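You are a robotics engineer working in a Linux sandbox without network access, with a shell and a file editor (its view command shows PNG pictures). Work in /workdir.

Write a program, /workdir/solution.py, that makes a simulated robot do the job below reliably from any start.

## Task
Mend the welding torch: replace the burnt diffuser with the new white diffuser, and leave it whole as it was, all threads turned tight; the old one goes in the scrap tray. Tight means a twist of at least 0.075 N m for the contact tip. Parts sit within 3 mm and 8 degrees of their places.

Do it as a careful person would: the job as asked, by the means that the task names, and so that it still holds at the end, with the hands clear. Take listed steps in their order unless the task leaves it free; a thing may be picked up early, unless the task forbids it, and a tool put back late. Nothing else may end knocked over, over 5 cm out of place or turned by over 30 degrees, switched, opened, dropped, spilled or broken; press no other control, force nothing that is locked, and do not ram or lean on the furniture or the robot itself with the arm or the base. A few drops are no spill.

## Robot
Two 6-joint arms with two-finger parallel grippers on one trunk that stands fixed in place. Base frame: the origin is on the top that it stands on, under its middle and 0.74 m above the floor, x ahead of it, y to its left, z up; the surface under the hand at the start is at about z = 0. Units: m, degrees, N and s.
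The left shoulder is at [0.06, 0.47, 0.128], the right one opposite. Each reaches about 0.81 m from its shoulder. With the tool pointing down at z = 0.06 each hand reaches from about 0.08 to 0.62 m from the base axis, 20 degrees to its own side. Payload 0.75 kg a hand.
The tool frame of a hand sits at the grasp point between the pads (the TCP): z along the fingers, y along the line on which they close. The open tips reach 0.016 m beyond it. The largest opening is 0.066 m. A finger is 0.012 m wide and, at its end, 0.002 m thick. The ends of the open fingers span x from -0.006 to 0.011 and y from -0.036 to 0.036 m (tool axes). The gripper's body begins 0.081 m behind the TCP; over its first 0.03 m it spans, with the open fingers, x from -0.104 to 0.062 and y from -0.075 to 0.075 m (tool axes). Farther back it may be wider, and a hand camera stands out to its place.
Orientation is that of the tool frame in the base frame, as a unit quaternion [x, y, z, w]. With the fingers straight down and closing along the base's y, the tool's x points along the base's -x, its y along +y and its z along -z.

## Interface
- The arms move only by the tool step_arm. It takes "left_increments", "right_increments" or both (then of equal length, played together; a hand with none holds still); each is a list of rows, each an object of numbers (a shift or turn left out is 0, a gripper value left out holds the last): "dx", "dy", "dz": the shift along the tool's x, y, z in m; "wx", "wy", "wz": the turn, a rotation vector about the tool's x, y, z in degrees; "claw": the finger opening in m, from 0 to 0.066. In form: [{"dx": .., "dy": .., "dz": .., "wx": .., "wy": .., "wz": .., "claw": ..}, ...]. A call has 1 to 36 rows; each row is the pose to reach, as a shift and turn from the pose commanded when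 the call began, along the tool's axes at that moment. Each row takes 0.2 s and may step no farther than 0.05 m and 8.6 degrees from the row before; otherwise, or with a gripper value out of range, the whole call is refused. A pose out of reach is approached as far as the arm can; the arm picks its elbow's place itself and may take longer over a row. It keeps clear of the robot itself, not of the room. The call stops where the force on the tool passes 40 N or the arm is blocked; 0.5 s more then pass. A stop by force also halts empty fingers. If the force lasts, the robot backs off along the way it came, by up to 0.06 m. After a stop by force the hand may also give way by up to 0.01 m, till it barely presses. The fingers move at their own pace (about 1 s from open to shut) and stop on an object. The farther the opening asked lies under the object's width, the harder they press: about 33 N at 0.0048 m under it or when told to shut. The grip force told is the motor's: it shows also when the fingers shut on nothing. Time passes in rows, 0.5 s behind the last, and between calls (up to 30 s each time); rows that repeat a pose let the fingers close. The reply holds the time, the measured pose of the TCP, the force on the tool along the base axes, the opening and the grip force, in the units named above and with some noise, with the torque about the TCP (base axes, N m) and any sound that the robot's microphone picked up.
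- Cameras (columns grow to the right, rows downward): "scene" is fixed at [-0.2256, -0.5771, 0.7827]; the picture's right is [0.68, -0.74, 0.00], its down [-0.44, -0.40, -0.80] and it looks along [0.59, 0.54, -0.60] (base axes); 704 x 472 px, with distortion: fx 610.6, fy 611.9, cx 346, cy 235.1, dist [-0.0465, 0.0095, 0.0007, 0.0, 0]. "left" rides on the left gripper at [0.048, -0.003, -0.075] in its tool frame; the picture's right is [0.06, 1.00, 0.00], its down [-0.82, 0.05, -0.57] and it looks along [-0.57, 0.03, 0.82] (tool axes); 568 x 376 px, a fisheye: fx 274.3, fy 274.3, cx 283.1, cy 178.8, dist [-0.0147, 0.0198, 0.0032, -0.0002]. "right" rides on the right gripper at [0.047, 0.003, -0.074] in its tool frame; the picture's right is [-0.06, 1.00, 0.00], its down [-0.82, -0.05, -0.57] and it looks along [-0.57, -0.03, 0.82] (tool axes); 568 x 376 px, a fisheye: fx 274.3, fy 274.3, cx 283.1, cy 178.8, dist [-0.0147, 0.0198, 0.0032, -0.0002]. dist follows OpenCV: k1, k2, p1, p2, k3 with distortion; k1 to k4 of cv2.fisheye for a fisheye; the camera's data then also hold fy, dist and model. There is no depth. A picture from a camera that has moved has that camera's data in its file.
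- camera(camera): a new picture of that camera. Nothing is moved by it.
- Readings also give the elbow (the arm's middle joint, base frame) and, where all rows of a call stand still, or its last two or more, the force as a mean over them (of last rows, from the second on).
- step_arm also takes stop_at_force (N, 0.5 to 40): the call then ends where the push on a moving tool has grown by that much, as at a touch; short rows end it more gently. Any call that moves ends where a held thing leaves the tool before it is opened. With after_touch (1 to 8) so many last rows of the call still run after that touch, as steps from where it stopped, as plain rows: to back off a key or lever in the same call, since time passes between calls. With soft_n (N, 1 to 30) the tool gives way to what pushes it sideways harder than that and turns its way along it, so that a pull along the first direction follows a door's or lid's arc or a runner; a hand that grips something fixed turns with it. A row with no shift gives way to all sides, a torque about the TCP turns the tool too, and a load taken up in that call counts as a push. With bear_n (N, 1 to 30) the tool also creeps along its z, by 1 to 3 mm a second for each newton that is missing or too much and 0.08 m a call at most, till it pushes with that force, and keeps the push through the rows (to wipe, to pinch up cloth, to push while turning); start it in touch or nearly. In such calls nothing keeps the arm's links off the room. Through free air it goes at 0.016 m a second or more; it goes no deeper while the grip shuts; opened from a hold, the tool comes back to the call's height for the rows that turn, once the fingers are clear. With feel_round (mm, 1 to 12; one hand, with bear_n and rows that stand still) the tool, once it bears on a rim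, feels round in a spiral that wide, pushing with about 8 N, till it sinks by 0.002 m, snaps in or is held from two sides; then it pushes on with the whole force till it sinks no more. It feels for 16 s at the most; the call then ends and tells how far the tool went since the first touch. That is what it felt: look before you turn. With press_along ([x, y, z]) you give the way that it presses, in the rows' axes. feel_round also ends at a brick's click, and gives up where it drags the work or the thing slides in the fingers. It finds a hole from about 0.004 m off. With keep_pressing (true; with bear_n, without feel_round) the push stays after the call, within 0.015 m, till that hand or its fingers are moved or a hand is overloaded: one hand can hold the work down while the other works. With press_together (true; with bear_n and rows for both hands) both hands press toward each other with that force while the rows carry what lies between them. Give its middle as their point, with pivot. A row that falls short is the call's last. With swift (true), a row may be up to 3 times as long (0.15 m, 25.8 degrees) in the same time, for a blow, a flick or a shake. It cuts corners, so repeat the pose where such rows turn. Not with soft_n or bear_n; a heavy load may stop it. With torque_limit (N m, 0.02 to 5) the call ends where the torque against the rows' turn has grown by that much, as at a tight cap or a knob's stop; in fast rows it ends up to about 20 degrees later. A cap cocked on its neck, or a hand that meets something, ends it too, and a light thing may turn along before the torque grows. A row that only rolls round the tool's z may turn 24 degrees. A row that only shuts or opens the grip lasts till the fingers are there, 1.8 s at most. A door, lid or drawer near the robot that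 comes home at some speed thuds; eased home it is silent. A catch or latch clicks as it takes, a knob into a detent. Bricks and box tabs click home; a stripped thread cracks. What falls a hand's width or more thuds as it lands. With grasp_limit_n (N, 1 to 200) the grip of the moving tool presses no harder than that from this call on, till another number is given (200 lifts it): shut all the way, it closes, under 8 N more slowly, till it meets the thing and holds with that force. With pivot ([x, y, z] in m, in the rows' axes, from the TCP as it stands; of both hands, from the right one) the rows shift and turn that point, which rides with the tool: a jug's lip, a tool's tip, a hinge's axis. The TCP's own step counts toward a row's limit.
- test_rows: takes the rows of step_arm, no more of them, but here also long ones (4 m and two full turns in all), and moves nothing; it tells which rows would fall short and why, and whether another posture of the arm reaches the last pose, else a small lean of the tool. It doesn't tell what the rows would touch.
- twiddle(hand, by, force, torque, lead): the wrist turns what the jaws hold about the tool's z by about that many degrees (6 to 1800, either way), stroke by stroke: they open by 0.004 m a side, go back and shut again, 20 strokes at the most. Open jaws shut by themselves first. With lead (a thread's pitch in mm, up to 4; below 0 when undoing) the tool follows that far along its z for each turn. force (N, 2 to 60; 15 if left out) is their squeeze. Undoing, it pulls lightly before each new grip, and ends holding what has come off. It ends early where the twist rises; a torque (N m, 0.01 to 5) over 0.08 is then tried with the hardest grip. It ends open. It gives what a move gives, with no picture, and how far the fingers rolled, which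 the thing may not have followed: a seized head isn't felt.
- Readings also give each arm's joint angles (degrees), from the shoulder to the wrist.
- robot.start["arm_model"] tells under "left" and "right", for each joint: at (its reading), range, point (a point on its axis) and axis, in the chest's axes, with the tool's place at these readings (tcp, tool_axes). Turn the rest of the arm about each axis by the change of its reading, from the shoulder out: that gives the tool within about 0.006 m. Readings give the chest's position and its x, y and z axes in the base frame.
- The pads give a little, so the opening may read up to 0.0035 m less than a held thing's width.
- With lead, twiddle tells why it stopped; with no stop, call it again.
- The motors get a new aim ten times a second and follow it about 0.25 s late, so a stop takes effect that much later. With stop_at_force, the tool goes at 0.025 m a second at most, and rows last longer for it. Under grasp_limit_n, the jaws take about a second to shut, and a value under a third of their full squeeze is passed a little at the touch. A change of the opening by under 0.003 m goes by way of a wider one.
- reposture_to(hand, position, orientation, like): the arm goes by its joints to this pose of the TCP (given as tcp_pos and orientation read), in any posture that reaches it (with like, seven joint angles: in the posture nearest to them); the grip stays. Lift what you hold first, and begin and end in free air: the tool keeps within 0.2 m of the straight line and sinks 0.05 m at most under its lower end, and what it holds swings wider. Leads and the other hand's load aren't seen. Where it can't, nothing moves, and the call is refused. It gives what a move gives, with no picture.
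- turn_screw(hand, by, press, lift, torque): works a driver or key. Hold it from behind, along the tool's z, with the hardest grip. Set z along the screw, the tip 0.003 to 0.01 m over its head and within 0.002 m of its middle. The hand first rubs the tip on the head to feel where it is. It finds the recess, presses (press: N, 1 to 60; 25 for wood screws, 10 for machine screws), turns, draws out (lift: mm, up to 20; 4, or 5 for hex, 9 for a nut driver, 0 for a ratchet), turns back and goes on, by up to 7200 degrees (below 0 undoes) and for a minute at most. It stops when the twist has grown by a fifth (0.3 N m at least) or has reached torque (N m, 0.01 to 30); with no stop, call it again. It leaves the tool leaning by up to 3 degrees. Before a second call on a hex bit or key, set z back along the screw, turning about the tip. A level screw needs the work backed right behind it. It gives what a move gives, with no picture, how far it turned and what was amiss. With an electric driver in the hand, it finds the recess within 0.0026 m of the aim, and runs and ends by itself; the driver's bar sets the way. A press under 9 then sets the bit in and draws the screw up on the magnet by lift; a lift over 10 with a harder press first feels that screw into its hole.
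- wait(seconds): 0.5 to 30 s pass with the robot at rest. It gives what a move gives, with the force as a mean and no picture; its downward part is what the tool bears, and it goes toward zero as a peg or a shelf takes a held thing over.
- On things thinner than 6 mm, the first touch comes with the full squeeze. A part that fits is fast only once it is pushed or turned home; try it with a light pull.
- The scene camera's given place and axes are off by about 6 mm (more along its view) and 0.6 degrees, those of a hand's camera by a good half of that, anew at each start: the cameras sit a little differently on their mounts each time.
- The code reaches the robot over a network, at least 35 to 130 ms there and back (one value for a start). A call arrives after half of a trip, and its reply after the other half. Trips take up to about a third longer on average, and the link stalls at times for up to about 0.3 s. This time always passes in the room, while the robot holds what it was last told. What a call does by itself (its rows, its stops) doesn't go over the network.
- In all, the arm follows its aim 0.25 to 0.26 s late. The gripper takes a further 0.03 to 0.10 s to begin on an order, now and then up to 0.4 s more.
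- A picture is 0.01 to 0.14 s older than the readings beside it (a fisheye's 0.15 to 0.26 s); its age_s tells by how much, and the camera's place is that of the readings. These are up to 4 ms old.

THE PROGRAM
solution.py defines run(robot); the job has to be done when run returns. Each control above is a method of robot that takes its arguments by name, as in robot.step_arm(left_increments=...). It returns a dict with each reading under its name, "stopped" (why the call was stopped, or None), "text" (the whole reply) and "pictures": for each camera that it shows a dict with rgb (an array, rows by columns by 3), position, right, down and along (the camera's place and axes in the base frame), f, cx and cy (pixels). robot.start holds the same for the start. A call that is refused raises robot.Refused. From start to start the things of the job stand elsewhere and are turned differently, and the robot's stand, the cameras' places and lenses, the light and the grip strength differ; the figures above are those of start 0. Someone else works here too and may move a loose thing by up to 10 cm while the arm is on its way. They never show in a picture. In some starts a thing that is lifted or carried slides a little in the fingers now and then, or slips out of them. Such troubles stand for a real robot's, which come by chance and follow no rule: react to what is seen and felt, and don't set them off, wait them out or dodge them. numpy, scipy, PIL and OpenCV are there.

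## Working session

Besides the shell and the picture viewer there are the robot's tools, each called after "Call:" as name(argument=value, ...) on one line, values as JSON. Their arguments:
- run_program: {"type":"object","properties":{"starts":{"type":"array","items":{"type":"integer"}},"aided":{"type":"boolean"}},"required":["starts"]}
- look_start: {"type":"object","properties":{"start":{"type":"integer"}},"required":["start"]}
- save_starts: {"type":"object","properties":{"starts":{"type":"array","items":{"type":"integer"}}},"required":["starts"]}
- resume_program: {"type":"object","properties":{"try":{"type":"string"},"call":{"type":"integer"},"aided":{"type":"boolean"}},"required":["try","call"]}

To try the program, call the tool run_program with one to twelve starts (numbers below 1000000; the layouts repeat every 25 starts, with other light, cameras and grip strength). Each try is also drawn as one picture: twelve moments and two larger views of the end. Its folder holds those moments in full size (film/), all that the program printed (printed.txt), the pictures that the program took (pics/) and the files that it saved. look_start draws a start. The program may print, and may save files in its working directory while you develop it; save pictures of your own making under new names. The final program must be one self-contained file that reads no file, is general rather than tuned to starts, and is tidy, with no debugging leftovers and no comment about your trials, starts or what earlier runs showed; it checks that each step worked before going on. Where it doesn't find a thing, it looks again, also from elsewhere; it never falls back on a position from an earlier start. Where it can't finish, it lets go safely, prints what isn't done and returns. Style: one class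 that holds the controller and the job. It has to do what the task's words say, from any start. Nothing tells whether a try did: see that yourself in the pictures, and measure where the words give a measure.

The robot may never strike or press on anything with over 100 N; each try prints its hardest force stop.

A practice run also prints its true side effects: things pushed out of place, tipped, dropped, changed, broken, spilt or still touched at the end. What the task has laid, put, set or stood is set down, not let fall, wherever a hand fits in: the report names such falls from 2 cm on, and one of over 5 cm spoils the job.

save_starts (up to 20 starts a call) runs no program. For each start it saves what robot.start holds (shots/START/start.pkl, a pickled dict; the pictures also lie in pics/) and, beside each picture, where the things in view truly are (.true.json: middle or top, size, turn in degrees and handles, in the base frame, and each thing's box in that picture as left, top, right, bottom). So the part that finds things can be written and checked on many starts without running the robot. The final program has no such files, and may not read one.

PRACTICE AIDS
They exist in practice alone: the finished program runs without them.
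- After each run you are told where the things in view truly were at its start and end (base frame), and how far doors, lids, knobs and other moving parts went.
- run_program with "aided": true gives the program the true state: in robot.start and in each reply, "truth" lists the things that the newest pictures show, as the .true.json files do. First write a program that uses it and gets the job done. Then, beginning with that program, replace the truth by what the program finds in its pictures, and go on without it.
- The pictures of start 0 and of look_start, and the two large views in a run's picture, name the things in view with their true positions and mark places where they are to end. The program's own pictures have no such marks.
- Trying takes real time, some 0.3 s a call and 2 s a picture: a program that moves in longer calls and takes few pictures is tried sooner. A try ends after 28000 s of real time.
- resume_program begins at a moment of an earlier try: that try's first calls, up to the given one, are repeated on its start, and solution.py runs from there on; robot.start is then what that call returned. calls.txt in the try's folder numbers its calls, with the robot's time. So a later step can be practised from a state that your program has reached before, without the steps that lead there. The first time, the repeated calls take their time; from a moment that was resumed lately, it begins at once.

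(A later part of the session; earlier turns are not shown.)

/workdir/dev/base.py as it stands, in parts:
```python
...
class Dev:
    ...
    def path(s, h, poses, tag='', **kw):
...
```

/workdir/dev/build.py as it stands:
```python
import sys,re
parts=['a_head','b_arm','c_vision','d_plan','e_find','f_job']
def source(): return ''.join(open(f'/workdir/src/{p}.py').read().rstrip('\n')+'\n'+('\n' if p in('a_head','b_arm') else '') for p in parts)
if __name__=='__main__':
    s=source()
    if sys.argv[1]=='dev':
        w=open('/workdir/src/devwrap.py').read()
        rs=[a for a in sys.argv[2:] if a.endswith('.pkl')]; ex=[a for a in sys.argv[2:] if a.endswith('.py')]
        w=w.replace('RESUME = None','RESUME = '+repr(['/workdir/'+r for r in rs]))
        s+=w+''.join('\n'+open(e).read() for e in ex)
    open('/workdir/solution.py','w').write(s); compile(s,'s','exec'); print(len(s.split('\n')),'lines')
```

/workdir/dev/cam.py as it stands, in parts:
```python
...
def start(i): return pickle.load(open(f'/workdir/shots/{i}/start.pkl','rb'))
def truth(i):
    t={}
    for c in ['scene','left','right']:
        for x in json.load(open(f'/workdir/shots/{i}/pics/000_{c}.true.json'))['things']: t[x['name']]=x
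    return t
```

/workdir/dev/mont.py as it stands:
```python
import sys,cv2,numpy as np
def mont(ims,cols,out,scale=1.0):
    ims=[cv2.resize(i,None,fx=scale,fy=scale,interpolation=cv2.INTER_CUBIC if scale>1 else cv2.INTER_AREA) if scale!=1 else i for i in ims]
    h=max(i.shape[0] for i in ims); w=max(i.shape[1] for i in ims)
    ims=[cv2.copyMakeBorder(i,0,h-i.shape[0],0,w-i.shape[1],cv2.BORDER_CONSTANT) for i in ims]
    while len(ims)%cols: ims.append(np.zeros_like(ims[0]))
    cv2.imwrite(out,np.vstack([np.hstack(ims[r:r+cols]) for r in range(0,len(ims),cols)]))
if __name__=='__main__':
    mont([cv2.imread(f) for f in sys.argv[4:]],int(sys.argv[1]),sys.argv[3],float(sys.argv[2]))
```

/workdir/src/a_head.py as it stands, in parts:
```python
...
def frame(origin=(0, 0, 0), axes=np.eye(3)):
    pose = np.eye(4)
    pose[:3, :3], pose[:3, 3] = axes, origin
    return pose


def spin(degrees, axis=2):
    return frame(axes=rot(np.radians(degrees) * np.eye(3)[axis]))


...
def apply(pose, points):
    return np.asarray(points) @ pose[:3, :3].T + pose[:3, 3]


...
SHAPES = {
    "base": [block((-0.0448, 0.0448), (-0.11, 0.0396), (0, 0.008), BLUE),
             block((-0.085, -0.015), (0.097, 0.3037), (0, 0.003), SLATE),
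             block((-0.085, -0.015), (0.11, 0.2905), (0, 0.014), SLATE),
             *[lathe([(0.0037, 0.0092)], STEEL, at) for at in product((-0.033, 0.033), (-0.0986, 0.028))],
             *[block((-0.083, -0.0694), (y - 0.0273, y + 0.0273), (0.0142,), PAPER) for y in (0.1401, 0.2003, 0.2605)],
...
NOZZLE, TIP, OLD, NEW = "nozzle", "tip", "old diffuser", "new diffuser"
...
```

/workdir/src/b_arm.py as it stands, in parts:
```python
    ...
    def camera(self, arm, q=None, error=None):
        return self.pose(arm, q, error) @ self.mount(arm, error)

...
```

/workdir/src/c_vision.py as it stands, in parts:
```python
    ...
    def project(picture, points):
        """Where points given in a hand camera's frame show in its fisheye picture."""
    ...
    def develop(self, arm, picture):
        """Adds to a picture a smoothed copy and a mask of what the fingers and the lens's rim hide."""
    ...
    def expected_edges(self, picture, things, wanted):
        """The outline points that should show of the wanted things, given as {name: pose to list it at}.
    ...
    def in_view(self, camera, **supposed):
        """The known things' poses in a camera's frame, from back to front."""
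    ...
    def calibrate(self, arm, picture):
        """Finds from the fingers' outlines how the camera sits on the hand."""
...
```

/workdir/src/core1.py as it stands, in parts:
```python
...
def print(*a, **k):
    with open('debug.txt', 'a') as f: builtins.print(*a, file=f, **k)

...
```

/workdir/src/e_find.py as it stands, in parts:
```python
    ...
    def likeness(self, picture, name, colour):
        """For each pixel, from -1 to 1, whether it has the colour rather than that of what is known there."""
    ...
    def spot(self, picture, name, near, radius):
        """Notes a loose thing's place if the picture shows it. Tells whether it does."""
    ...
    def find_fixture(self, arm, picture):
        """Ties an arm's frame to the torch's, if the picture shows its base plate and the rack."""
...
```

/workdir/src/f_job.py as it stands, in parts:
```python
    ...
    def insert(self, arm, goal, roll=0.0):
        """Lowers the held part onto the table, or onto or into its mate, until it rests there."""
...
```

```bash
cd /workdir; cat > dev/lib.py <<'E'
import sys; sys.path.insert(0,'/workdir/dev')
import pickle, time
from build import source
exec(source())
from cam import start, truth
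from mont import mont
np.set_printoptions(precision=4, suppress=True, linewidth=220)
class Off(TorchRepair):
    quiet=False
    def note(self,*w):
        if not self.quiet: print(*w)
def blank(i):
    return Off(SimpleNamespace(start=start(i)))
def overlay(v,pic,scale=2,box=None,names=None):
    things=v.in_view(pic['camera'])
    im=cv2.resize(pic['rgb'][...,::-1],None,fx=scale,fy=scale,interpolation=cv2.INTER_CUBIC)
    E=v.expected_edges(pic,things,things)
    uv=v.project(pic,E[:,:3])
    for p,o in zip(uv,E[:,3:5]):
        c=(p+.5)*scale-.5; cv2.line(im,tuple(np.int32(c.round())),tuple(np.int32((c+o*scale*.7).round())),(0,0,255),1)
    cs,_=cv2.findContours(cv2.resize(np.uint8(pic['hidden']),None,fx=scale,fy=scale,interpolation=cv2.INTER_NEAREST),cv2.RETR_LIST,cv2.CHAIN_APPROX_NONE); cv2.drawContours(im,cs,-1,(0,160,0),1)
    return im if box is None else im[box[1]*scale:box[3]*scale,box[0]*scale:box[2]*scale]
def restore(e,when='after'):
    v=Off.__new__(Off); v.random=np.random.default_rng(0); v.now=e['now']; v.last_seen={}; v.__dict__.update(pickle.loads(e[when]))
    arm=[a for a in v.arms if a.name==e['hand']][0]; pic=v.develop(arm,e['pic']); pic['camera']=v.camera(arm)
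    return v,arm,pic
E
cat > /tmp/t.py <<'E'
exec(open('/workdir/dev/lib.py').read())
ims=[]
for i in range(25):
    v=blank(i); v.seated={NOZZLE,TIP,OLD}; T=truth(i); o=np.array(T['gas nozzle']['centre'])*[1,1,0]
    for arm in v.arms:
        v.quiet=True
        t=time.time(); pic=v.develop(arm,v.robot.start['pictures'][arm.name]); ok=v.calibrate(arm,pic); e,m,f=v.last
        line=f"{i} {arm.name} cal {ok} {int((f&(abs(m)<1)).sum())}/{len(e)} {np.degrees(arm.error[6:9]).round(1)} {(arm.error[9:12]*1e3).round(1)}"
        if abs(v.now[arm.name+'_tcp_pos'][1])<.3:
            pic=v.develop(arm,v.robot.start['pictures'][arm.name]); pic['camera']=v.camera(arm); v.places={}
            ok=v.find_fixture(arm,pic); e,m,f=v.last; line+=f" fix {ok} {int((f&(abs(m)<1)).sum())}/{len(e)}"
            if ok:
                for n,tn in (('leaflet','torch leaflet'),('tray','torch scrap'),(NEW,'white diffuser')):
                    s=v.spot(pic,n,(0,0),.35)
                    c=np.array(T[tn].get('centre') or T[tn]['top'])-o if tn in T else np.zeros(3)
                    mid={'leaflet':(.0965,0,0),'tray':(0,0,0),NEW:(0,0,.012)}[n]
                    line+=f" | {n[:4]} "+(str(((apply(v.places[n],mid)-c)[:2]*1e3).round(1)) if s else '-')
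            if len(ims)<24: ims.append(overlay(v,pic,1)[:260])
        print(line,round(time.time()-t,1),flush=True)
mont(ims,4,'/workdir/v/a.png')
E
timeout 550 python3 /tmp/t.py
```

```text
0 left cal True 74/84 [-0.2  0.1  0.4] [-1.6  1.4 -0.2] fix True 227/278 | leaf [ 64.3 102.6] | tray [ 0.4 -5.6] | new  - 2.6
0 right cal True 72/84 [-0.2 -0.2  0.1] [-0.1  2.4 -9.1] 0.0
1 left cal True 70/84 [-0.   0.2  0. ] [-0.3  1.2  1.5] fix True 307/372 | leaf [-25.9  93.4] | tray [ 0.2 -2.5] | new  - 2.5
1 right cal True 77/84 [-0.1 -0.1 -0.1] [ 1.4  0.5 -7. ] fix True 296/343 | leaf [ 96.  -46.7] | tray [ 3.8 -5.4] | new  - 2.5
2 left cal True 74/84 [ 0.   0.1 -0.3] [-0.9  0.6  8.5] fix True 261/358 | leaf [ 120.3 -106.3] | tray [ -0.3 -13.7] | new  - 2.5
2 right cal True 71/84 [-0.  -0.1  0.3] [ 1.4 -1.2 -0. ] 0.0
3 left cal True 76/84 [-0.2  0.2 -0.4] [ 0.7  1.8 -1.3] fix True 296/360 | leaf [71.1 80.9] | tray [ 2.6 -3.4] | new  [-0.1  0.1] 2.7
3 right cal True 74/84 [-0. -0. -0.] [ 0.8 -3.1 -2.5] fix True 247/288 | leaf [120.7  -6.6] | tray [ 7. -8.] | new  [-0.3 -0.2] 2.6
4 left cal True 73/84 [ 0.   0.4 -0. ] [ 2.1  3.6 -1.3] fix True 310/345 | leaf [  93.1 -129.2] | tray [ 0.5 -3.3] | new  - 2.3
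4 right cal True 75/84 [-0.2 -0.  -0.2] [-1.   1.8  5.1] 0.0
5 left cal True 65/84 [-0.   0.2 -0.3] [-0.3  1.7 -2. ] 0.0
5 right cal True 70/84 [ 0.   0.  -0.3] [ 2.4 -0.9 -8.4] fix True 237/325 | leaf [ 183.9 -138.7] | tray [ 2.5 -3.8] | new  - 2.4
6 left cal True 77/84 [-0.1  0.1  0.2] [-1.8  1.9  7.1] fix True 234/295 | leaf [-54.8  47.1] | tray [ 0.8 -4.5] | new  - 2.3
6 right cal True 72/84 [-0.3  0.1  0. ] [ 1.5  4.9 -2. ] 0.0
7 left cal True 65/84 [-0.3  0.  -0.2] [0.9 0.5 0.2] 0.0
7 right cal True 73/84 [-0.2 -0.   0. ] [-1.4 -0.2  2.8] fix True 264/320 | leaf [ 43.1 -97.5] | tray [ 1.6 -5.3] | new  [ 239.7 -322.6] 2.6
8 left cal True 78/84 [ 0.   0.1 -0.1] [-1.1 -1.3  2.1] fix True 198/258 | leaf [ 69. -33.] | tray - | new  - 2.6
8 right cal True 66/84 [ 0.   0.  -0.1] [ 0.4 -0.6  2.8] fix True 242/330 | leaf [  79.1 -112.4] | tray [ 3.2 -5.5] | new  - 2.5
9 left cal True 79/84 [-0.1 -0.  -0.1] [ 0.1 -1.3  1.9] 0.0
9 right cal True 73/84 [-0.1 -0.1 -0.1] [-0.7 -1.8  4.1] fix True 246/336 | leaf [ 109.5 -135.8] | tray [ 0.6 -6. ] | new  - 2.2
10 left cal True 71/84 [ 0.   0.  -0.1] [ 0.3  2.  -4.4] fix True 215/318 | leaf [95.9 70.8] | tray [  1.2 -13.4] | new  - 2.4
10 right cal True 72/84 [-0.1 -0.1  0.3] [-2.2  0.8  1.6] 0.0
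11 left cal True 73/84 [-0.1  0.2 -0. ] [ 0.3  1.7 -2. ] fix True 131/221 | leaf [-16.8  20.7] | tray - | new  - 2.4
11 right cal True 73/84 [-0.1 -0.  -0.2] [-0.6  2.6 -5.5] fix True 105/177 | leaf [ 76.5 -41. ] | tray - | new  - 2.2
12 left cal True 77/84 [-0.1  0.2 -0.1] [ 0.7  1.6 -2.5] fix True 319/359 | leaf [-10.  118.5] | tray [ 0.8 -4.8] | new  - 2.5
12 right cal True 77/84 [-0.1 -0.   0.1] [3.8 1.1 7.6] 0.0
13 left cal True 71/84 [ 0.  -0.   0.3] [-4.4 -2.8  0.5] 0.0
13 right cal True 78/84 [-0.3 -0.   0.1] [ 3.7  2.8 -0.5] fix True 284/340 | leaf [ 229.4 -108.5] | tray [ 0.6 -5.6] | new  - 2.3
14 left cal True 75/84 [ 0.2 -0.  -0. ] [ 0.9 -3.3  8.5] fix True 163/291 | leaf [ 52.9 -70.9] | tray - | new  - 2.2
14 right cal True 73/84 [-0.3  0.  -0.1] [2.8 1.4 1.4] 0.0
15 left cal True 77/84 [-0.   0.2 -0.2] [ 2.3 -2.   0.9] fix False 77/84 0.6
15 right cal True 70/84 [-0.  -0.1  0. ] [ 2.1  0.8 -1.8] 0.0
16 left cal True 73/84 [-0.1  0.1 -0.1] [-0.4  2.2  1.5] 0.0
16 right cal True 75/84 [ 0.  -0.  -0.1] [-2.9  0.5  4.9] fix True 266/348 | leaf [ 43.6 -83.5] | tray [ 0.9 -5.9] | new  - 2.4
17 left cal True 74/84 [-0.1 -0.  -0.1] [-0.1 -3.4  1.3] 0.0
17 right cal True 73/84 [-0.2 -0.1  0.1] [-0.9  0.3 -5.8] 0.0
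18 left cal True 73/84 [ 0.   0.2 -0.2] [ 1.3 -5.1  7.7] 0.0
18 right cal True 81/84 [-0.   0.  -0.1] [2.6 1.9 0.3] fix True 258/326 | leaf [ 203.5 -147.2] | tray [ 1.  -5.1] | new  - 2.5
19 left cal True 77/84 [-0.1  0.3 -0. ] [ 1.5 -0.5 -0.1] fix True 305/375 | leaf [ 53.6 -85.3] | tray [ 3.1 -0.8] | new  - 2.4
19 right cal True 78/84 [-0.2  0.   0.1] [-0.6  0.9 -1.8] fix True 250/298 | leaf [ 215.6 -131.7] | tray [ 6.4 -8.5] | new  - 2.5
20 left cal True 72/84 [ 0.1  0.1 -0.1] [ 0.2 -3.4  8.2] fix True 229/308 | leaf [123.1 112.9] | tray [ 0.4 -5.7] | new  - 2.4
20 right cal True 81/84 [-0.1  0.1  0.4] [-0.3  2.   4.6] 0.0
21 left cal True 75/84 [-0.1 -0.1 -0. ] [-1.9  0.5  6.8] fix True 267/327 | leaf [ 127.1 -117.3] | tray [ 0.2 -2.3] | new  [0.1 0.8] 2.4
21 right cal True 66/84 [ 0.  -0.  -0.3] [ 0.7  0.1 -1.8] 0.0
22 left cal True 73/84 [-0.   0.2 -0.4] [ 4.2  0.6 -2.7] 0.0
22 right cal True 78/84 [-0.1 -0.2  0.6] [-1.1  2.  -3.8] 0.0
23 left cal True 74/84 [-0.1  0.2  0.1] [3.1 0.8 3.3] fix True 174/232 | leaf [62.9 87.8] | tray [ 1.2 -2.4] | new  - 2.5
23 right cal True 74/84 [-0.2  0.   0.2] [ 2.7  0.5 -4.9] 0.0
24 left cal True 70/84 [-0.2  0.1 -0.3] [-0.   3.3  2.1] fix True 267/370 | leaf [97.8 81.7] | tray [ 1.  -1.3] | new  - 2.4
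24 right cal True 64/84 [ 0.1 -0.2 -0.1] [-1.9 -0.6 -2.5] 0.0
```

View /workdir/v/a.png

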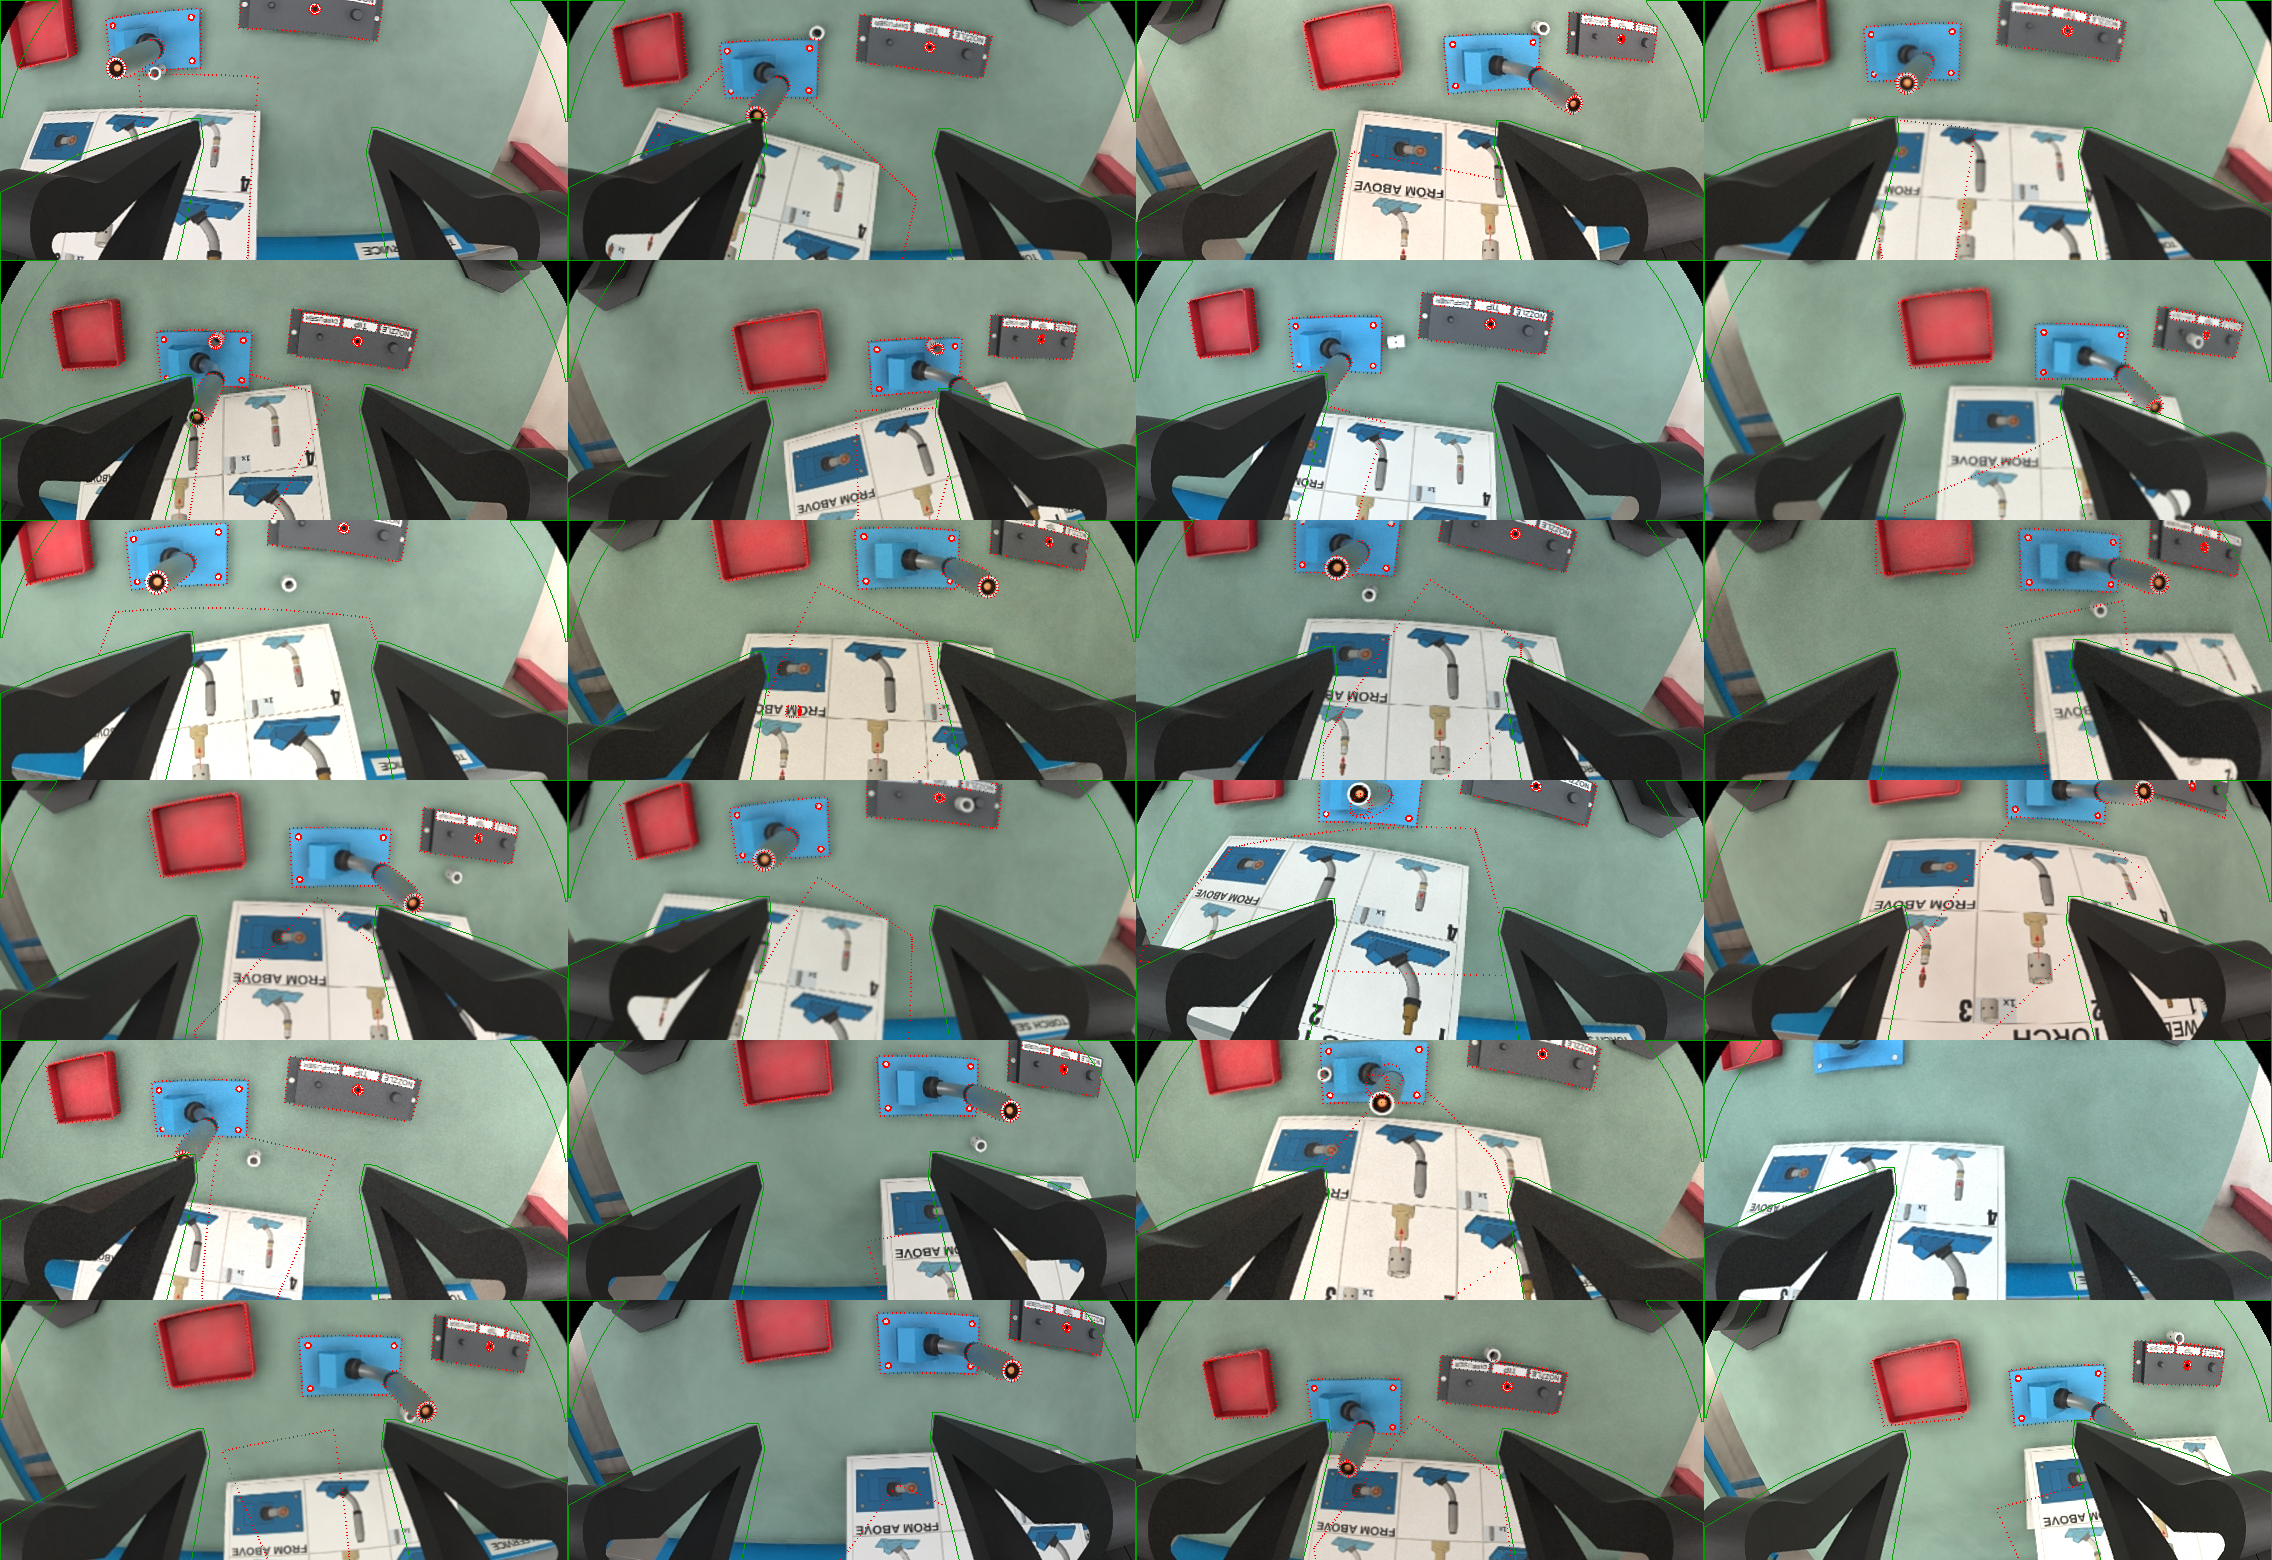

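```bash
cd /workdir; cat > /tmp/t.py <<'E'
exec(open('/workdir/dev/lib.py').read())
ims=[]
for i,h in ((6,0),(4,0),(20,0),(5,1)):
    v=blank(i); v.seated={NOZZLE,TIP,OLD}; T=truth(i); o=np.array(T['gas nozzle']['centre'])*[1,1,0]; arm=v.arms[h]
    pic=v.develop(arm,v.robot.start['pictures'][arm.name]); ok=v.calibrate(arm,pic)
    pic=v.develop(arm,v.robot.start['pictures'][arm.name]); pic['camera']=v.camera(arm); v.find_fixture(arm,pic)
    e,m,f=v.last; im=cv2.resize(pic['rgb'][...,::-1],None,fx=3,fy=3,interpolation=cv2.INTER_CUBIC)
    for p,ok in zip(v.project(pic,apply(inv(pic['camera']),e[:,:3])),f&(abs(m)<1)): cv2.circle(im,tuple(np.int32((p+.5)*3)),1,(0,255,0) if ok else (0,0,255),-1)
    c=np.array(T['white diffuser']['centre'])-o; print('true',c)
    v.spot(pic,NEW,(0,0),.35)
    lk=v.likeness(pic,NEW,SHAPES[NEW][0].colour)
    ims+= [im[:450,400:1500],cv2.resize(cv2.cvtColor(np.uint8(lk*127+128),cv2.COLOR_GRAY2BGR),None,fx=3,fy=3)[:450,400:1500]]
mont(ims,2,'/workdir/v/a.png',0.9)
for i in range(25):
    T=truth(i); l=T['torch leaflet']; P=frame(np.array(l['centre'])*[1,1,0])@spin(l['yaw']+90)@frame((-.0965,0,0)); print(i,(apply(inv(P),T['white diffuser']['centre'])[:2]*1e3).round(),(apply(inv(P),T['gas nozzle']['centre'])[:2]*1e3).round(),end='; ')
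E
timeout 550 python3 /tmp/t.py
```

```text
calibrate left 77 84 [-0.14  0.14  0.19] [-1.8  1.9  7.1]
search base [(0.39, [303.0, 57.0]), (0.29, [267.0, 17.0]), (0.25, [306.0, 68.0]), (0.24, [593.0, 266.0]), (0.2, [230.0, 83.0])]
refine left 240 295 [-2.01  2.43  4.22] [-41.8  -0.9  -0.4]
refine left 234 295 [0.07 0.01 0.07] [-0.2 -0.   0.2]
true [0.04  0.129 0.012]
search new diffuser [(0.49, [256.0, 254.0]), (0.53, [251.0, 253.0]), (0.48, [112.0, 192.0]), (0.43, [131.0, 92.0]), (0.48, [44.0, 131.0])]
locate new diffuser 14 44 [ 0.  0. -0.] [-0.1 -1.2 -0. ]
locate new diffuser 6 41 [0. 0. 0.] [0.3 0.3 0. ]
locate new diffuser 32 47 [ 0. -0. -0.] [-3.8 -1.5 -0. ]
search new diffuser [(0.49, [255.0, 241.0]), (0.47, [120.0, 180.0]), (0.44, [210.0, 2.0]), (0.41, [117.0, 155.0]), (0.43, [129.0, 102.0])]
locate new diffuser 4 20 [0.  0.  0.3] [ 0.7 -1.   0. ]
locate new diffuser 6 16 [0.  0.  0.4] [-0.1 -0.8 -0. ]
locate new diffuser 8 21 [-0.   0.   2.8] [-0.7 -0.8 -0. ]
spotted new diffuser 0.62 [ 40.4 129.5  -0. ] [-0. -0.  1.]
calibrate left 73 84 [ 0.02  0.39 -0.03] [ 2.1  3.6 -1.3]
search base [(0.54, [363.0, 107.0]), (0.37, [385.0, 39.0]), (0.3, [352.0, 37.0]), (0.24, [341.0, 20.0]), (0.36, [387.0, 41.0])]
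refine left 302 345 [ 0.3  -2.68  1.12] [16.6  4.1  0.5]
refine left 310 345 [-0. -0.  0.] [-0.1  0.1  0.1]
true [-0.008  0.063  0.009]
search new diffuser [(0.61, [-7.0, 62.0]), (0.53, [326.0, 286.0]), (0.5, [329.0, 287.0]), (0.47, [151.0, 207.0]), (0.45, [154.0, 235.0])]
locate new diffuser 11 47 [0. 0. 0.] [ 0.1  0.2 -0. ]
locate new diffuser 6 37 [ 0.  0. -0.] [ 0.5 -0.8  0. ]
locate new diffuser 0 11 [-0.  0.  0.] [-1.3  7.4 -0.2]
search new diffuser [(0.71, [-5.0, 51.0]), (0.48, [343.0, 289.0]), (0.46, [144.0, 232.0]), (0.46, [182.0, 22.0]), (0.46, [164.0, 202.0])]
locate new diffuser 13 17 [-0.  -0.  -2.9] [-1.1  0.7 -0. ]
locate new diffuser 7 35 [-0.   0.  -0.8] [ 0.4 -0.3  0. ]
locate new diffuser 9 39 [-0.  -0.  -0.3] [-0.3 -0.1 -0. ]
calibrate left 72 84 [ 0.08  0.15 -0.06] [ 0.2 -3.4  8.2]
search base [(0.42, [306.0, 42.0]), (0.32, [296.0, -23.0]), (0.27, [320.0, 29.0]), (0.27, [282.0, 4.0]), (0.19, [295.0, 52.0])]
refine left 218 308 [-0.39 -0.97  2.19] [-6.   0.2  2.4]
refine left 229 308 [-0.  0.  0.] [-0.1 -0.   0. ]
true [0.034 0.112 0.012]
search new diffuser [(0.5, [141.0, -144.0]), (0.47, [119.0, 42.0]), (0.48, [120.0, 95.0]), (0.5, [137.0, -141.0]), (0.48, [139.0, 257.0])]
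locate new diffuser 8 45 [-0.  0. -0.] [ 0.1  1.7 -0. ]
locate new diffuser 10 42 [-0.  0. -0.] [1.6 0.8 0. ]
locate new diffuser 16 49 [-0. -0.  0.] [ 0.3 -0.5  0. ]
search new diffuser [(0.46, [154.0, 109.0]), (0.44, [119.0, 53.0]), (0.44, [94.0, -107.0]), (0.46, [159.0, 79.0]), (0.44, [144.0, 275.0])]
locate new diffuser 10 38 [-0.   0.   0.8] [-0.6  0.3 -0. ]
locate new diffuser 4 40 [-0.  -0.  -9.4] [ 0.4 -0.5  0. ]
locate new diffuser 9 23 [ 0.   0.  -0.9] [ 0.7 -1.   0. ]
calibrate right 70 84 [ 0.03  0.01 -0.31] [ 2.4 -1.  -8.3]
search base [(0.56, [354.0, -35.0]), (0.56, [354.0, -36.0]), (0.28, [331.0, -89.0]), (0.36, [343.0, -101.0]), (0.36, [346.0, -100.0])]
refine right 235 325 [-1.01 -3.63  1.97] [ 20.8 -12.9  -9.3]
refine right 236 323 [-0.01 -0.01 -0.01] [0.3 0.1 0. ]
true [-0.04   0.165  0.026]
search new diffuser [(0.56, [132.0, -264.0]), (0.59, [-39.0, 170.0]), (0.53, [104.0, -259.0]), (0.52, [67.0, -246.0]), (0.51, [143.0, -267.0])]
locate new diffuser 19 39 [ 0. -0.  0.] [-1. -3. -0.]
locate new diffuser 15 46 [ 0. -0. -0.] [-0.9 -0.5 -0. ]
locate new diffuser 9 42 [-0. -0.  0.] [-0.   0.9 -0. ]
search new diffuser [(0.63, [-37.0, 181.0]), (0.52, [63.0, -231.0]), (0.55, [145.0, -267.0]), (0.54, [126.0, -262.0]), (0.46, [73.0, 135.0])]
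locate new diffuser 20 44 [0.  0.  0.5] [ 0.7 -0.9 -0. ]
locate new diffuser 13 40 [-0.  -0.   0.4] [ 0.1 -0.  -0. ]
locate new diffuser 8 37 [ 0.  0. -3.] [0.7 0.5 0. ]
0 [-64.  51.] [-109.   74.]; 1 [-184.   45.] [-119.   22.]; 2 [-90. -74.] [-115.  -62.]; 3 [-97.  76.] [-60.  79.]; 4 [-140.   19.] [-128.  -44.]; 5 [-121.  198.] [-69.  37.]; 6 [-74. 153.] [-138.   34.]; 7 [-121.  153.] [-134.   70.]; 8 [ -45. -107.] [-118. -111.]; 9 [-75. 150.] [-81. -13.]; 10 [-215.  274.] [-130.   52.]; 11 [-168.  149.] [-84.  79.]; 12 [-110.   99.] [-183.   38.]; 13 [-60. -50.] [-149.  -97.]; 14 [ -69. -121.] [-71. -24.]; 15 [-280.  143.] [-164.   12.]; 16 [-109.  114.] [-188.   59.]; 17 [-84. -29.] [ -80. -176.]; 18 [-162.   11.] [-184.  -39.]; 19 [-190.   54.] [ -92. -114.]; 20 [-84.  14.] [-106. -101.]; 21 [-113.   48.] [-80. -67.]; 22 [-264.   63.] [-158.  -85.]; 23 [-77.  53.] [-146.    8.]; 24 [-28. 243.] [-69.  45.]; 
```

View /workdir/v/a.png

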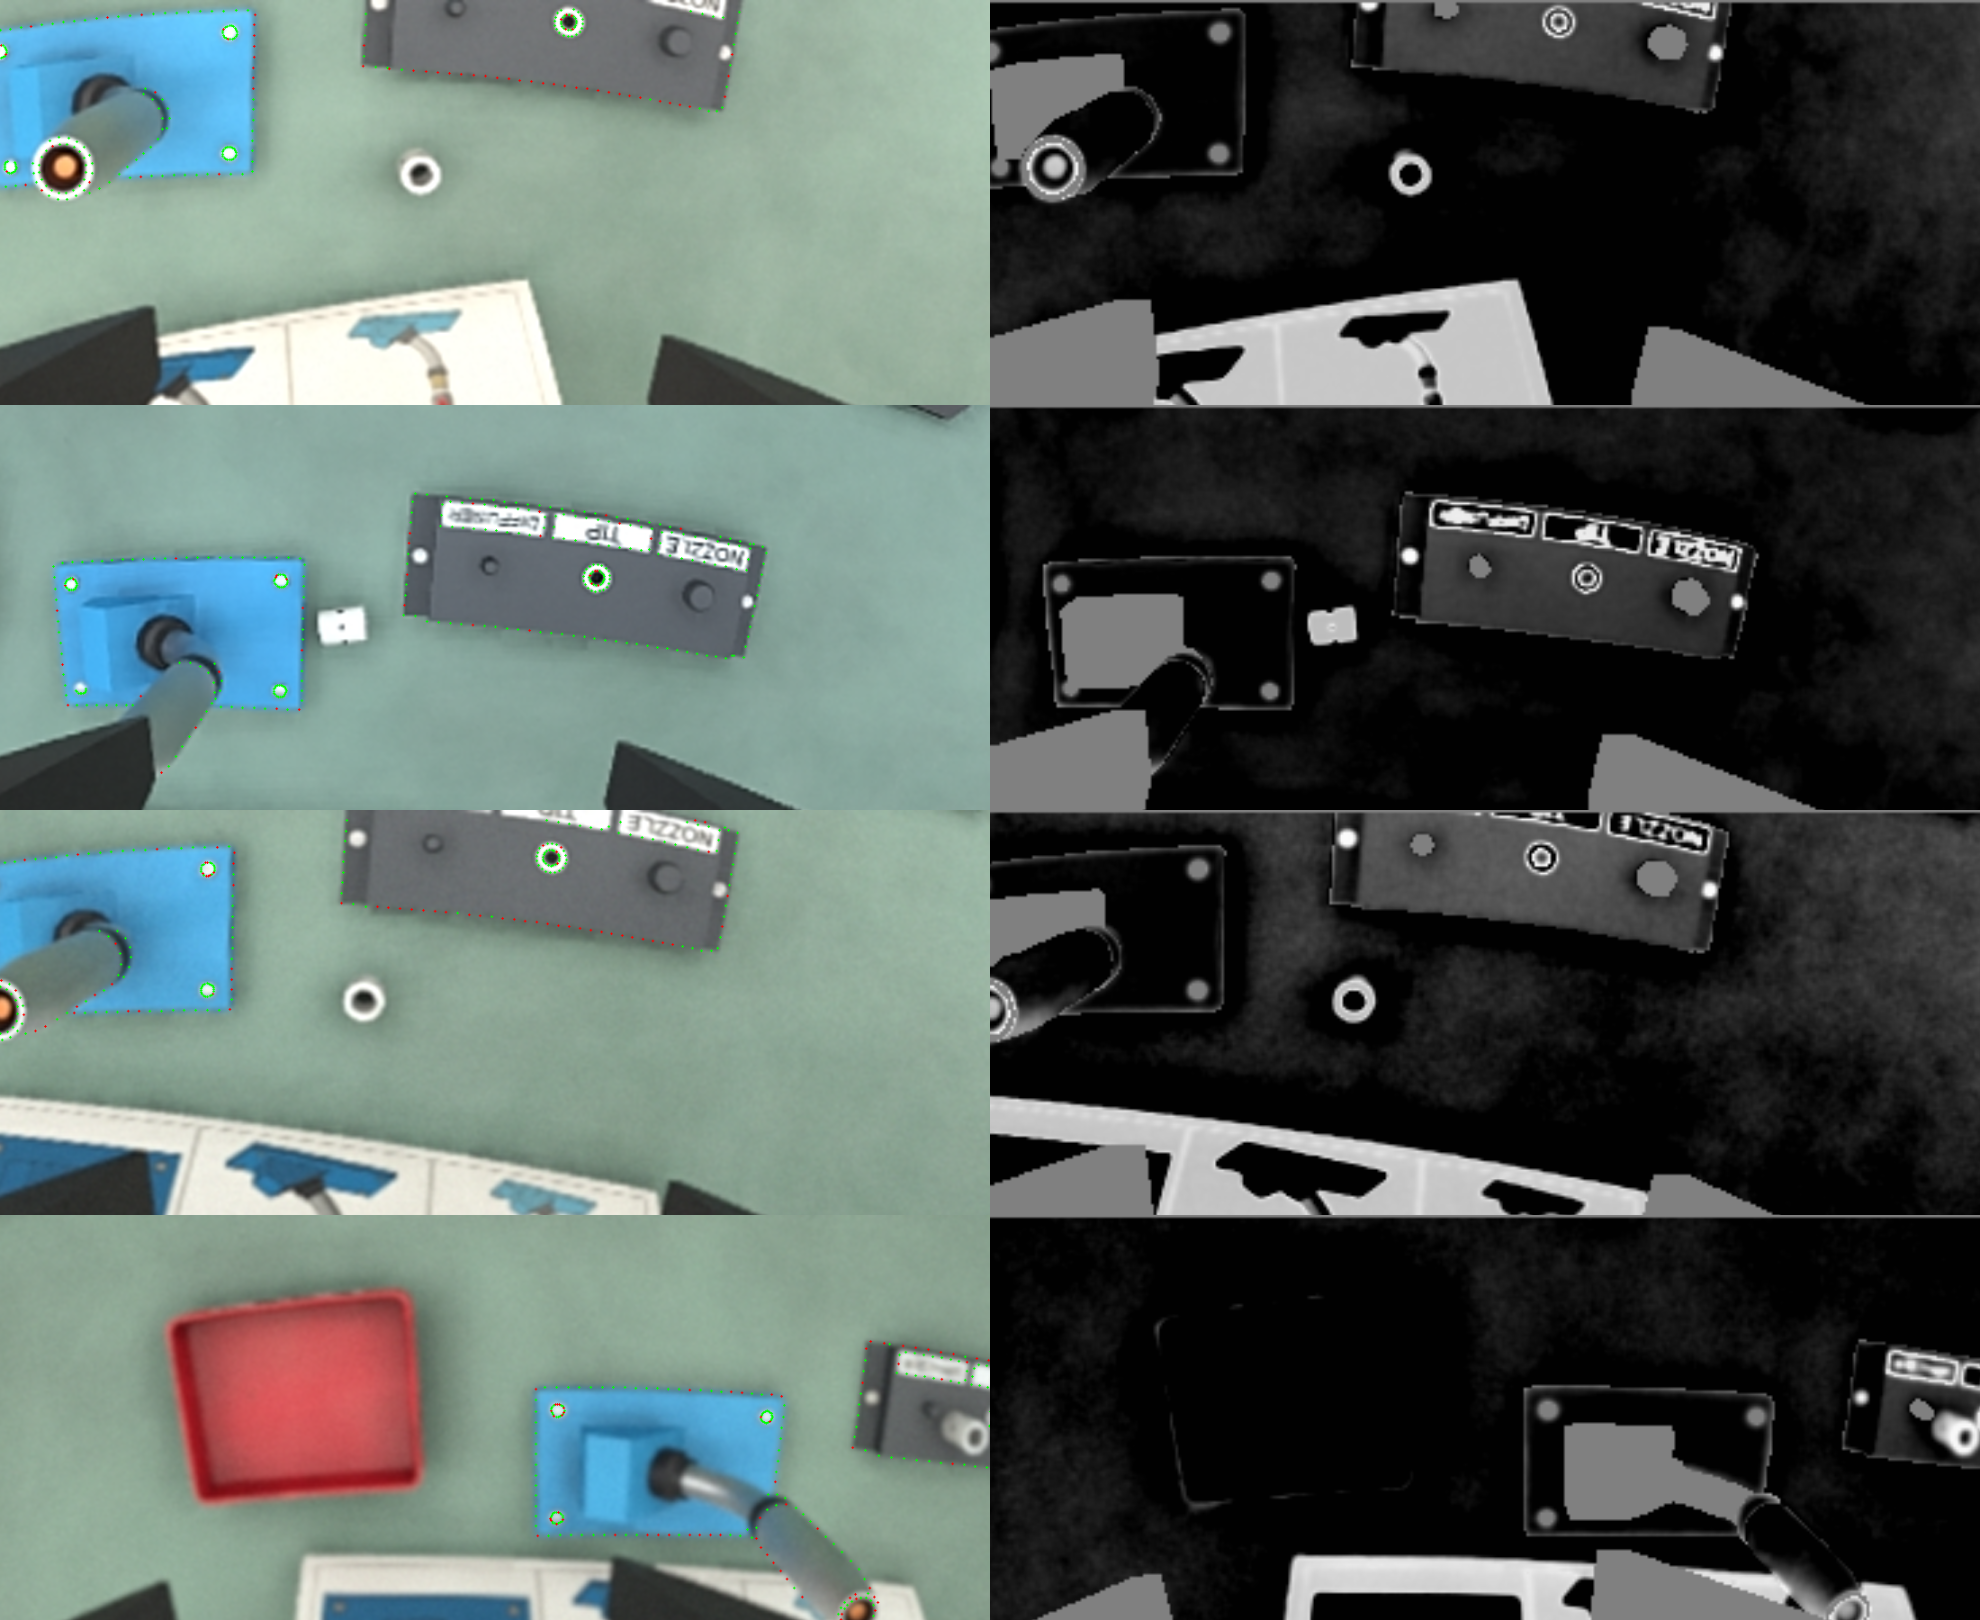

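```bash
cd /workdir; cat > /tmp/t.py <<'E'
exec(open('/workdir/dev/lib.py').read())
from collections import defaultdict
S=defaultdict(list)
def label(p):
    x,y,z=p
    if z>.1: return f'torch r{np.hypot(x,y)*1e3:.0f} z{round(z*100)}'
    if y<.06:
        if abs(z-.0092)<1e-4: return 'screw'
        return 'plate '+('x+' if x>.0447 else 'x-' if x<-.0447 else 'y+' if y>0 else 'y-')+f' z{z*1e3:.0f}'*(abs(z)<1e-5 or abs(z-.008)<1e-5)
    if abs(z-.0142)<1e-5: return 'label '+('x-' if x<-.0829 else 'x+' if x>-.0695 else 'y') if x<-.06 else f'ring{np.hypot(x+.05,y-.2003)*1e3:.0f}'
    return 'rack '+('x+' if x>-.0151 else 'x-' if x<-.0849 else 'y+' if y>.2 else 'y-')+f' z{z*1e3:.0f}'*(min(abs(z-c) for c in (0,.003,.014))<1e-5)
for i in range(25):
    v=blank(i); v.seated={NOZZLE,TIP,OLD}; v.quiet=True
    for arm in v.arms:
        if abs(v.now[arm.name+'_tcp_pos'][1])>.3 or i in (11,14,15): continue
        pic=v.develop(arm,v.robot.start['pictures'][arm.name]); ok=v.calibrate(arm,pic)
        pic=v.develop(arm,v.robot.start['pictures'][arm.name]); pic['camera']=v.camera(arm); v.places={}
        if v.find_fixture(arm,pic):
            for p,m,f in zip(*v.last): S[label(p[:3])].append((m,f))
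for k in sorted(S):
    a=np.array(S[k],float); 
    if len(a)>20: print(f'{k:20s} n={len(a):5d} found {a[:,1].mean():.2f} within1 {(a[:,1]*(abs(a[:,0])<1)).mean():.2f} median {np.median(a[a[:,1]>0,0]):.2f} sd {a[a[:,1]>0,0].std():.2f}')
E
timeout 550 python3 /tmp/t.py
```

```text
Traceback (most recent call last):
  File "/tmp/t.py", line 19, in <module>
    for p,m,f in zip(*v.last): S[label(p[:3])].append((m,f))
                                 ~~~~~^^^^^^^
  File "/tmp/t.py", line 11, in label
    return 'rack '+('x+' if x>-.0151 else 'x-' if x<-.0849 else 'y+' if y>.2 else 'y-')+f' z{z*1e3:.0f}'*(min(abs(z-c) for c in (0,.003,.014))<1e-5)
                                                                                        ~~~~~~~~~~~~~~~~^^~~~~~~~~~~~~~~~~~~~~~~~~~~~~~~~~~~~~~~~~~~
TypeError: can't multiply sequence by non-int of type 'numpy.bool'
```

```bash
cd /workdir; sed -i 's/x,y,z=p$/x,y,z=map(float,p)/' /tmp/t.py; timeout 550 python3 /tmp/t.py
```

```text
label x+             n=  480 found 0.91 within1 0.91 median 0.13 sd 0.30
label x-             n=  379 found 0.89 within1 0.89 median 0.08 sd 0.25
label y              n=  199 found 0.89 within1 0.89 median 0.03 sd 0.23
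plate x+ z8          n=  416 found 0.73 within1 0.73 median -0.05 sd 0.15
plate x- z0          n=  467 found 0.76 within1 0.75 median -0.14 sd 0.28
plate x- z8          n=   62 found 0.90 within1 0.90 median 0.04 sd 0.14
plate y+             n=   80 found 0.86 within1 0.86 median -0.32 sd 0.25
plate y+ z0          n=  202 found 0.76 within1 0.76 median -0.13 sd 0.23
plate y+ z8          n=   82 found 0.72 within1 0.71 median -0.12 sd 0.20
plate y-             n=   32 found 0.88 within1 0.88 median -0.16 sd 0.30
plate y- z0          n=  146 found 0.76 within1 0.76 median 0.06 sd 0.20
plate y- z8          n=  164 found 0.82 within1 0.82 median -0.02 sd 0.20
rack x+ z14          n=  596 found 0.57 within1 0.53 median 0.11 sd 0.47
rack x+ z3           n=   57 found 0.77 within1 0.75 median -0.08 sd 0.26
rack x- z0           n=  255 found 0.86 within1 0.75 median 0.33 sd 0.43
rack x- z14          n=   22 found 0.55 within1 0.18 median 1.11 sd 0.48
rack y+ z14          n=   60 found 0.78 within1 0.53 median 0.71 sd 0.49
rack y+ z3           n=  143 found 0.87 within1 0.81 median 0.27 sd 0.37
rack y- z0           n=  195 found 0.84 within1 0.82 median 0.49 sd 0.21
ring4                n=  460 found 0.83 within1 0.82 median -0.37 sd 0.24
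ring8                n=  407 found 0.88 within1 0.88 median 0.14 sd 0.21
screw                n= 1595 found 0.86 within1 0.86 median 0.03 sd 0.18
torch r10 z19        n=  357 found 0.82 within1 0.80 median 0.20 sd 0.27
torch r12 z17        n=   21 found 0.90 within1 0.81 median -0.32 sd 0.52
torch r13 z10        n=  166 found 0.88 within1 0.83 median 0.04 sd 0.48
torch r13 z16        n=   23 found 0.74 within1 0.74 median -0.06 sd 0.25
torch r13 z17        n=   25 found 0.76 within1 0.72 median -0.15 sd 0.43
torch r14 z11        n=   34 found 0.79 within1 0.79 median 0.02 sd 0.24
torch r14 z12        n=   37 found 0.81 within1 0.81 median -0.03 sd 0.19
torch r14 z13        n=   34 found 0.74 within1 0.74 median -0.07 sd 0.20
torch r14 z14        n=   36 found 0.75 within1 0.72 median -0.12 sd 0.39
torch r14 z15        n=   35 found 0.80 within1 0.77 median 0.02 sd 0.45
torch r14 z16        n=   38 found 0.95 within1 0.89 median -0.08 sd 0.51
torch r8 z19         n=  385 found 0.83 within1 0.81 median -0.25 sd 0.25
```

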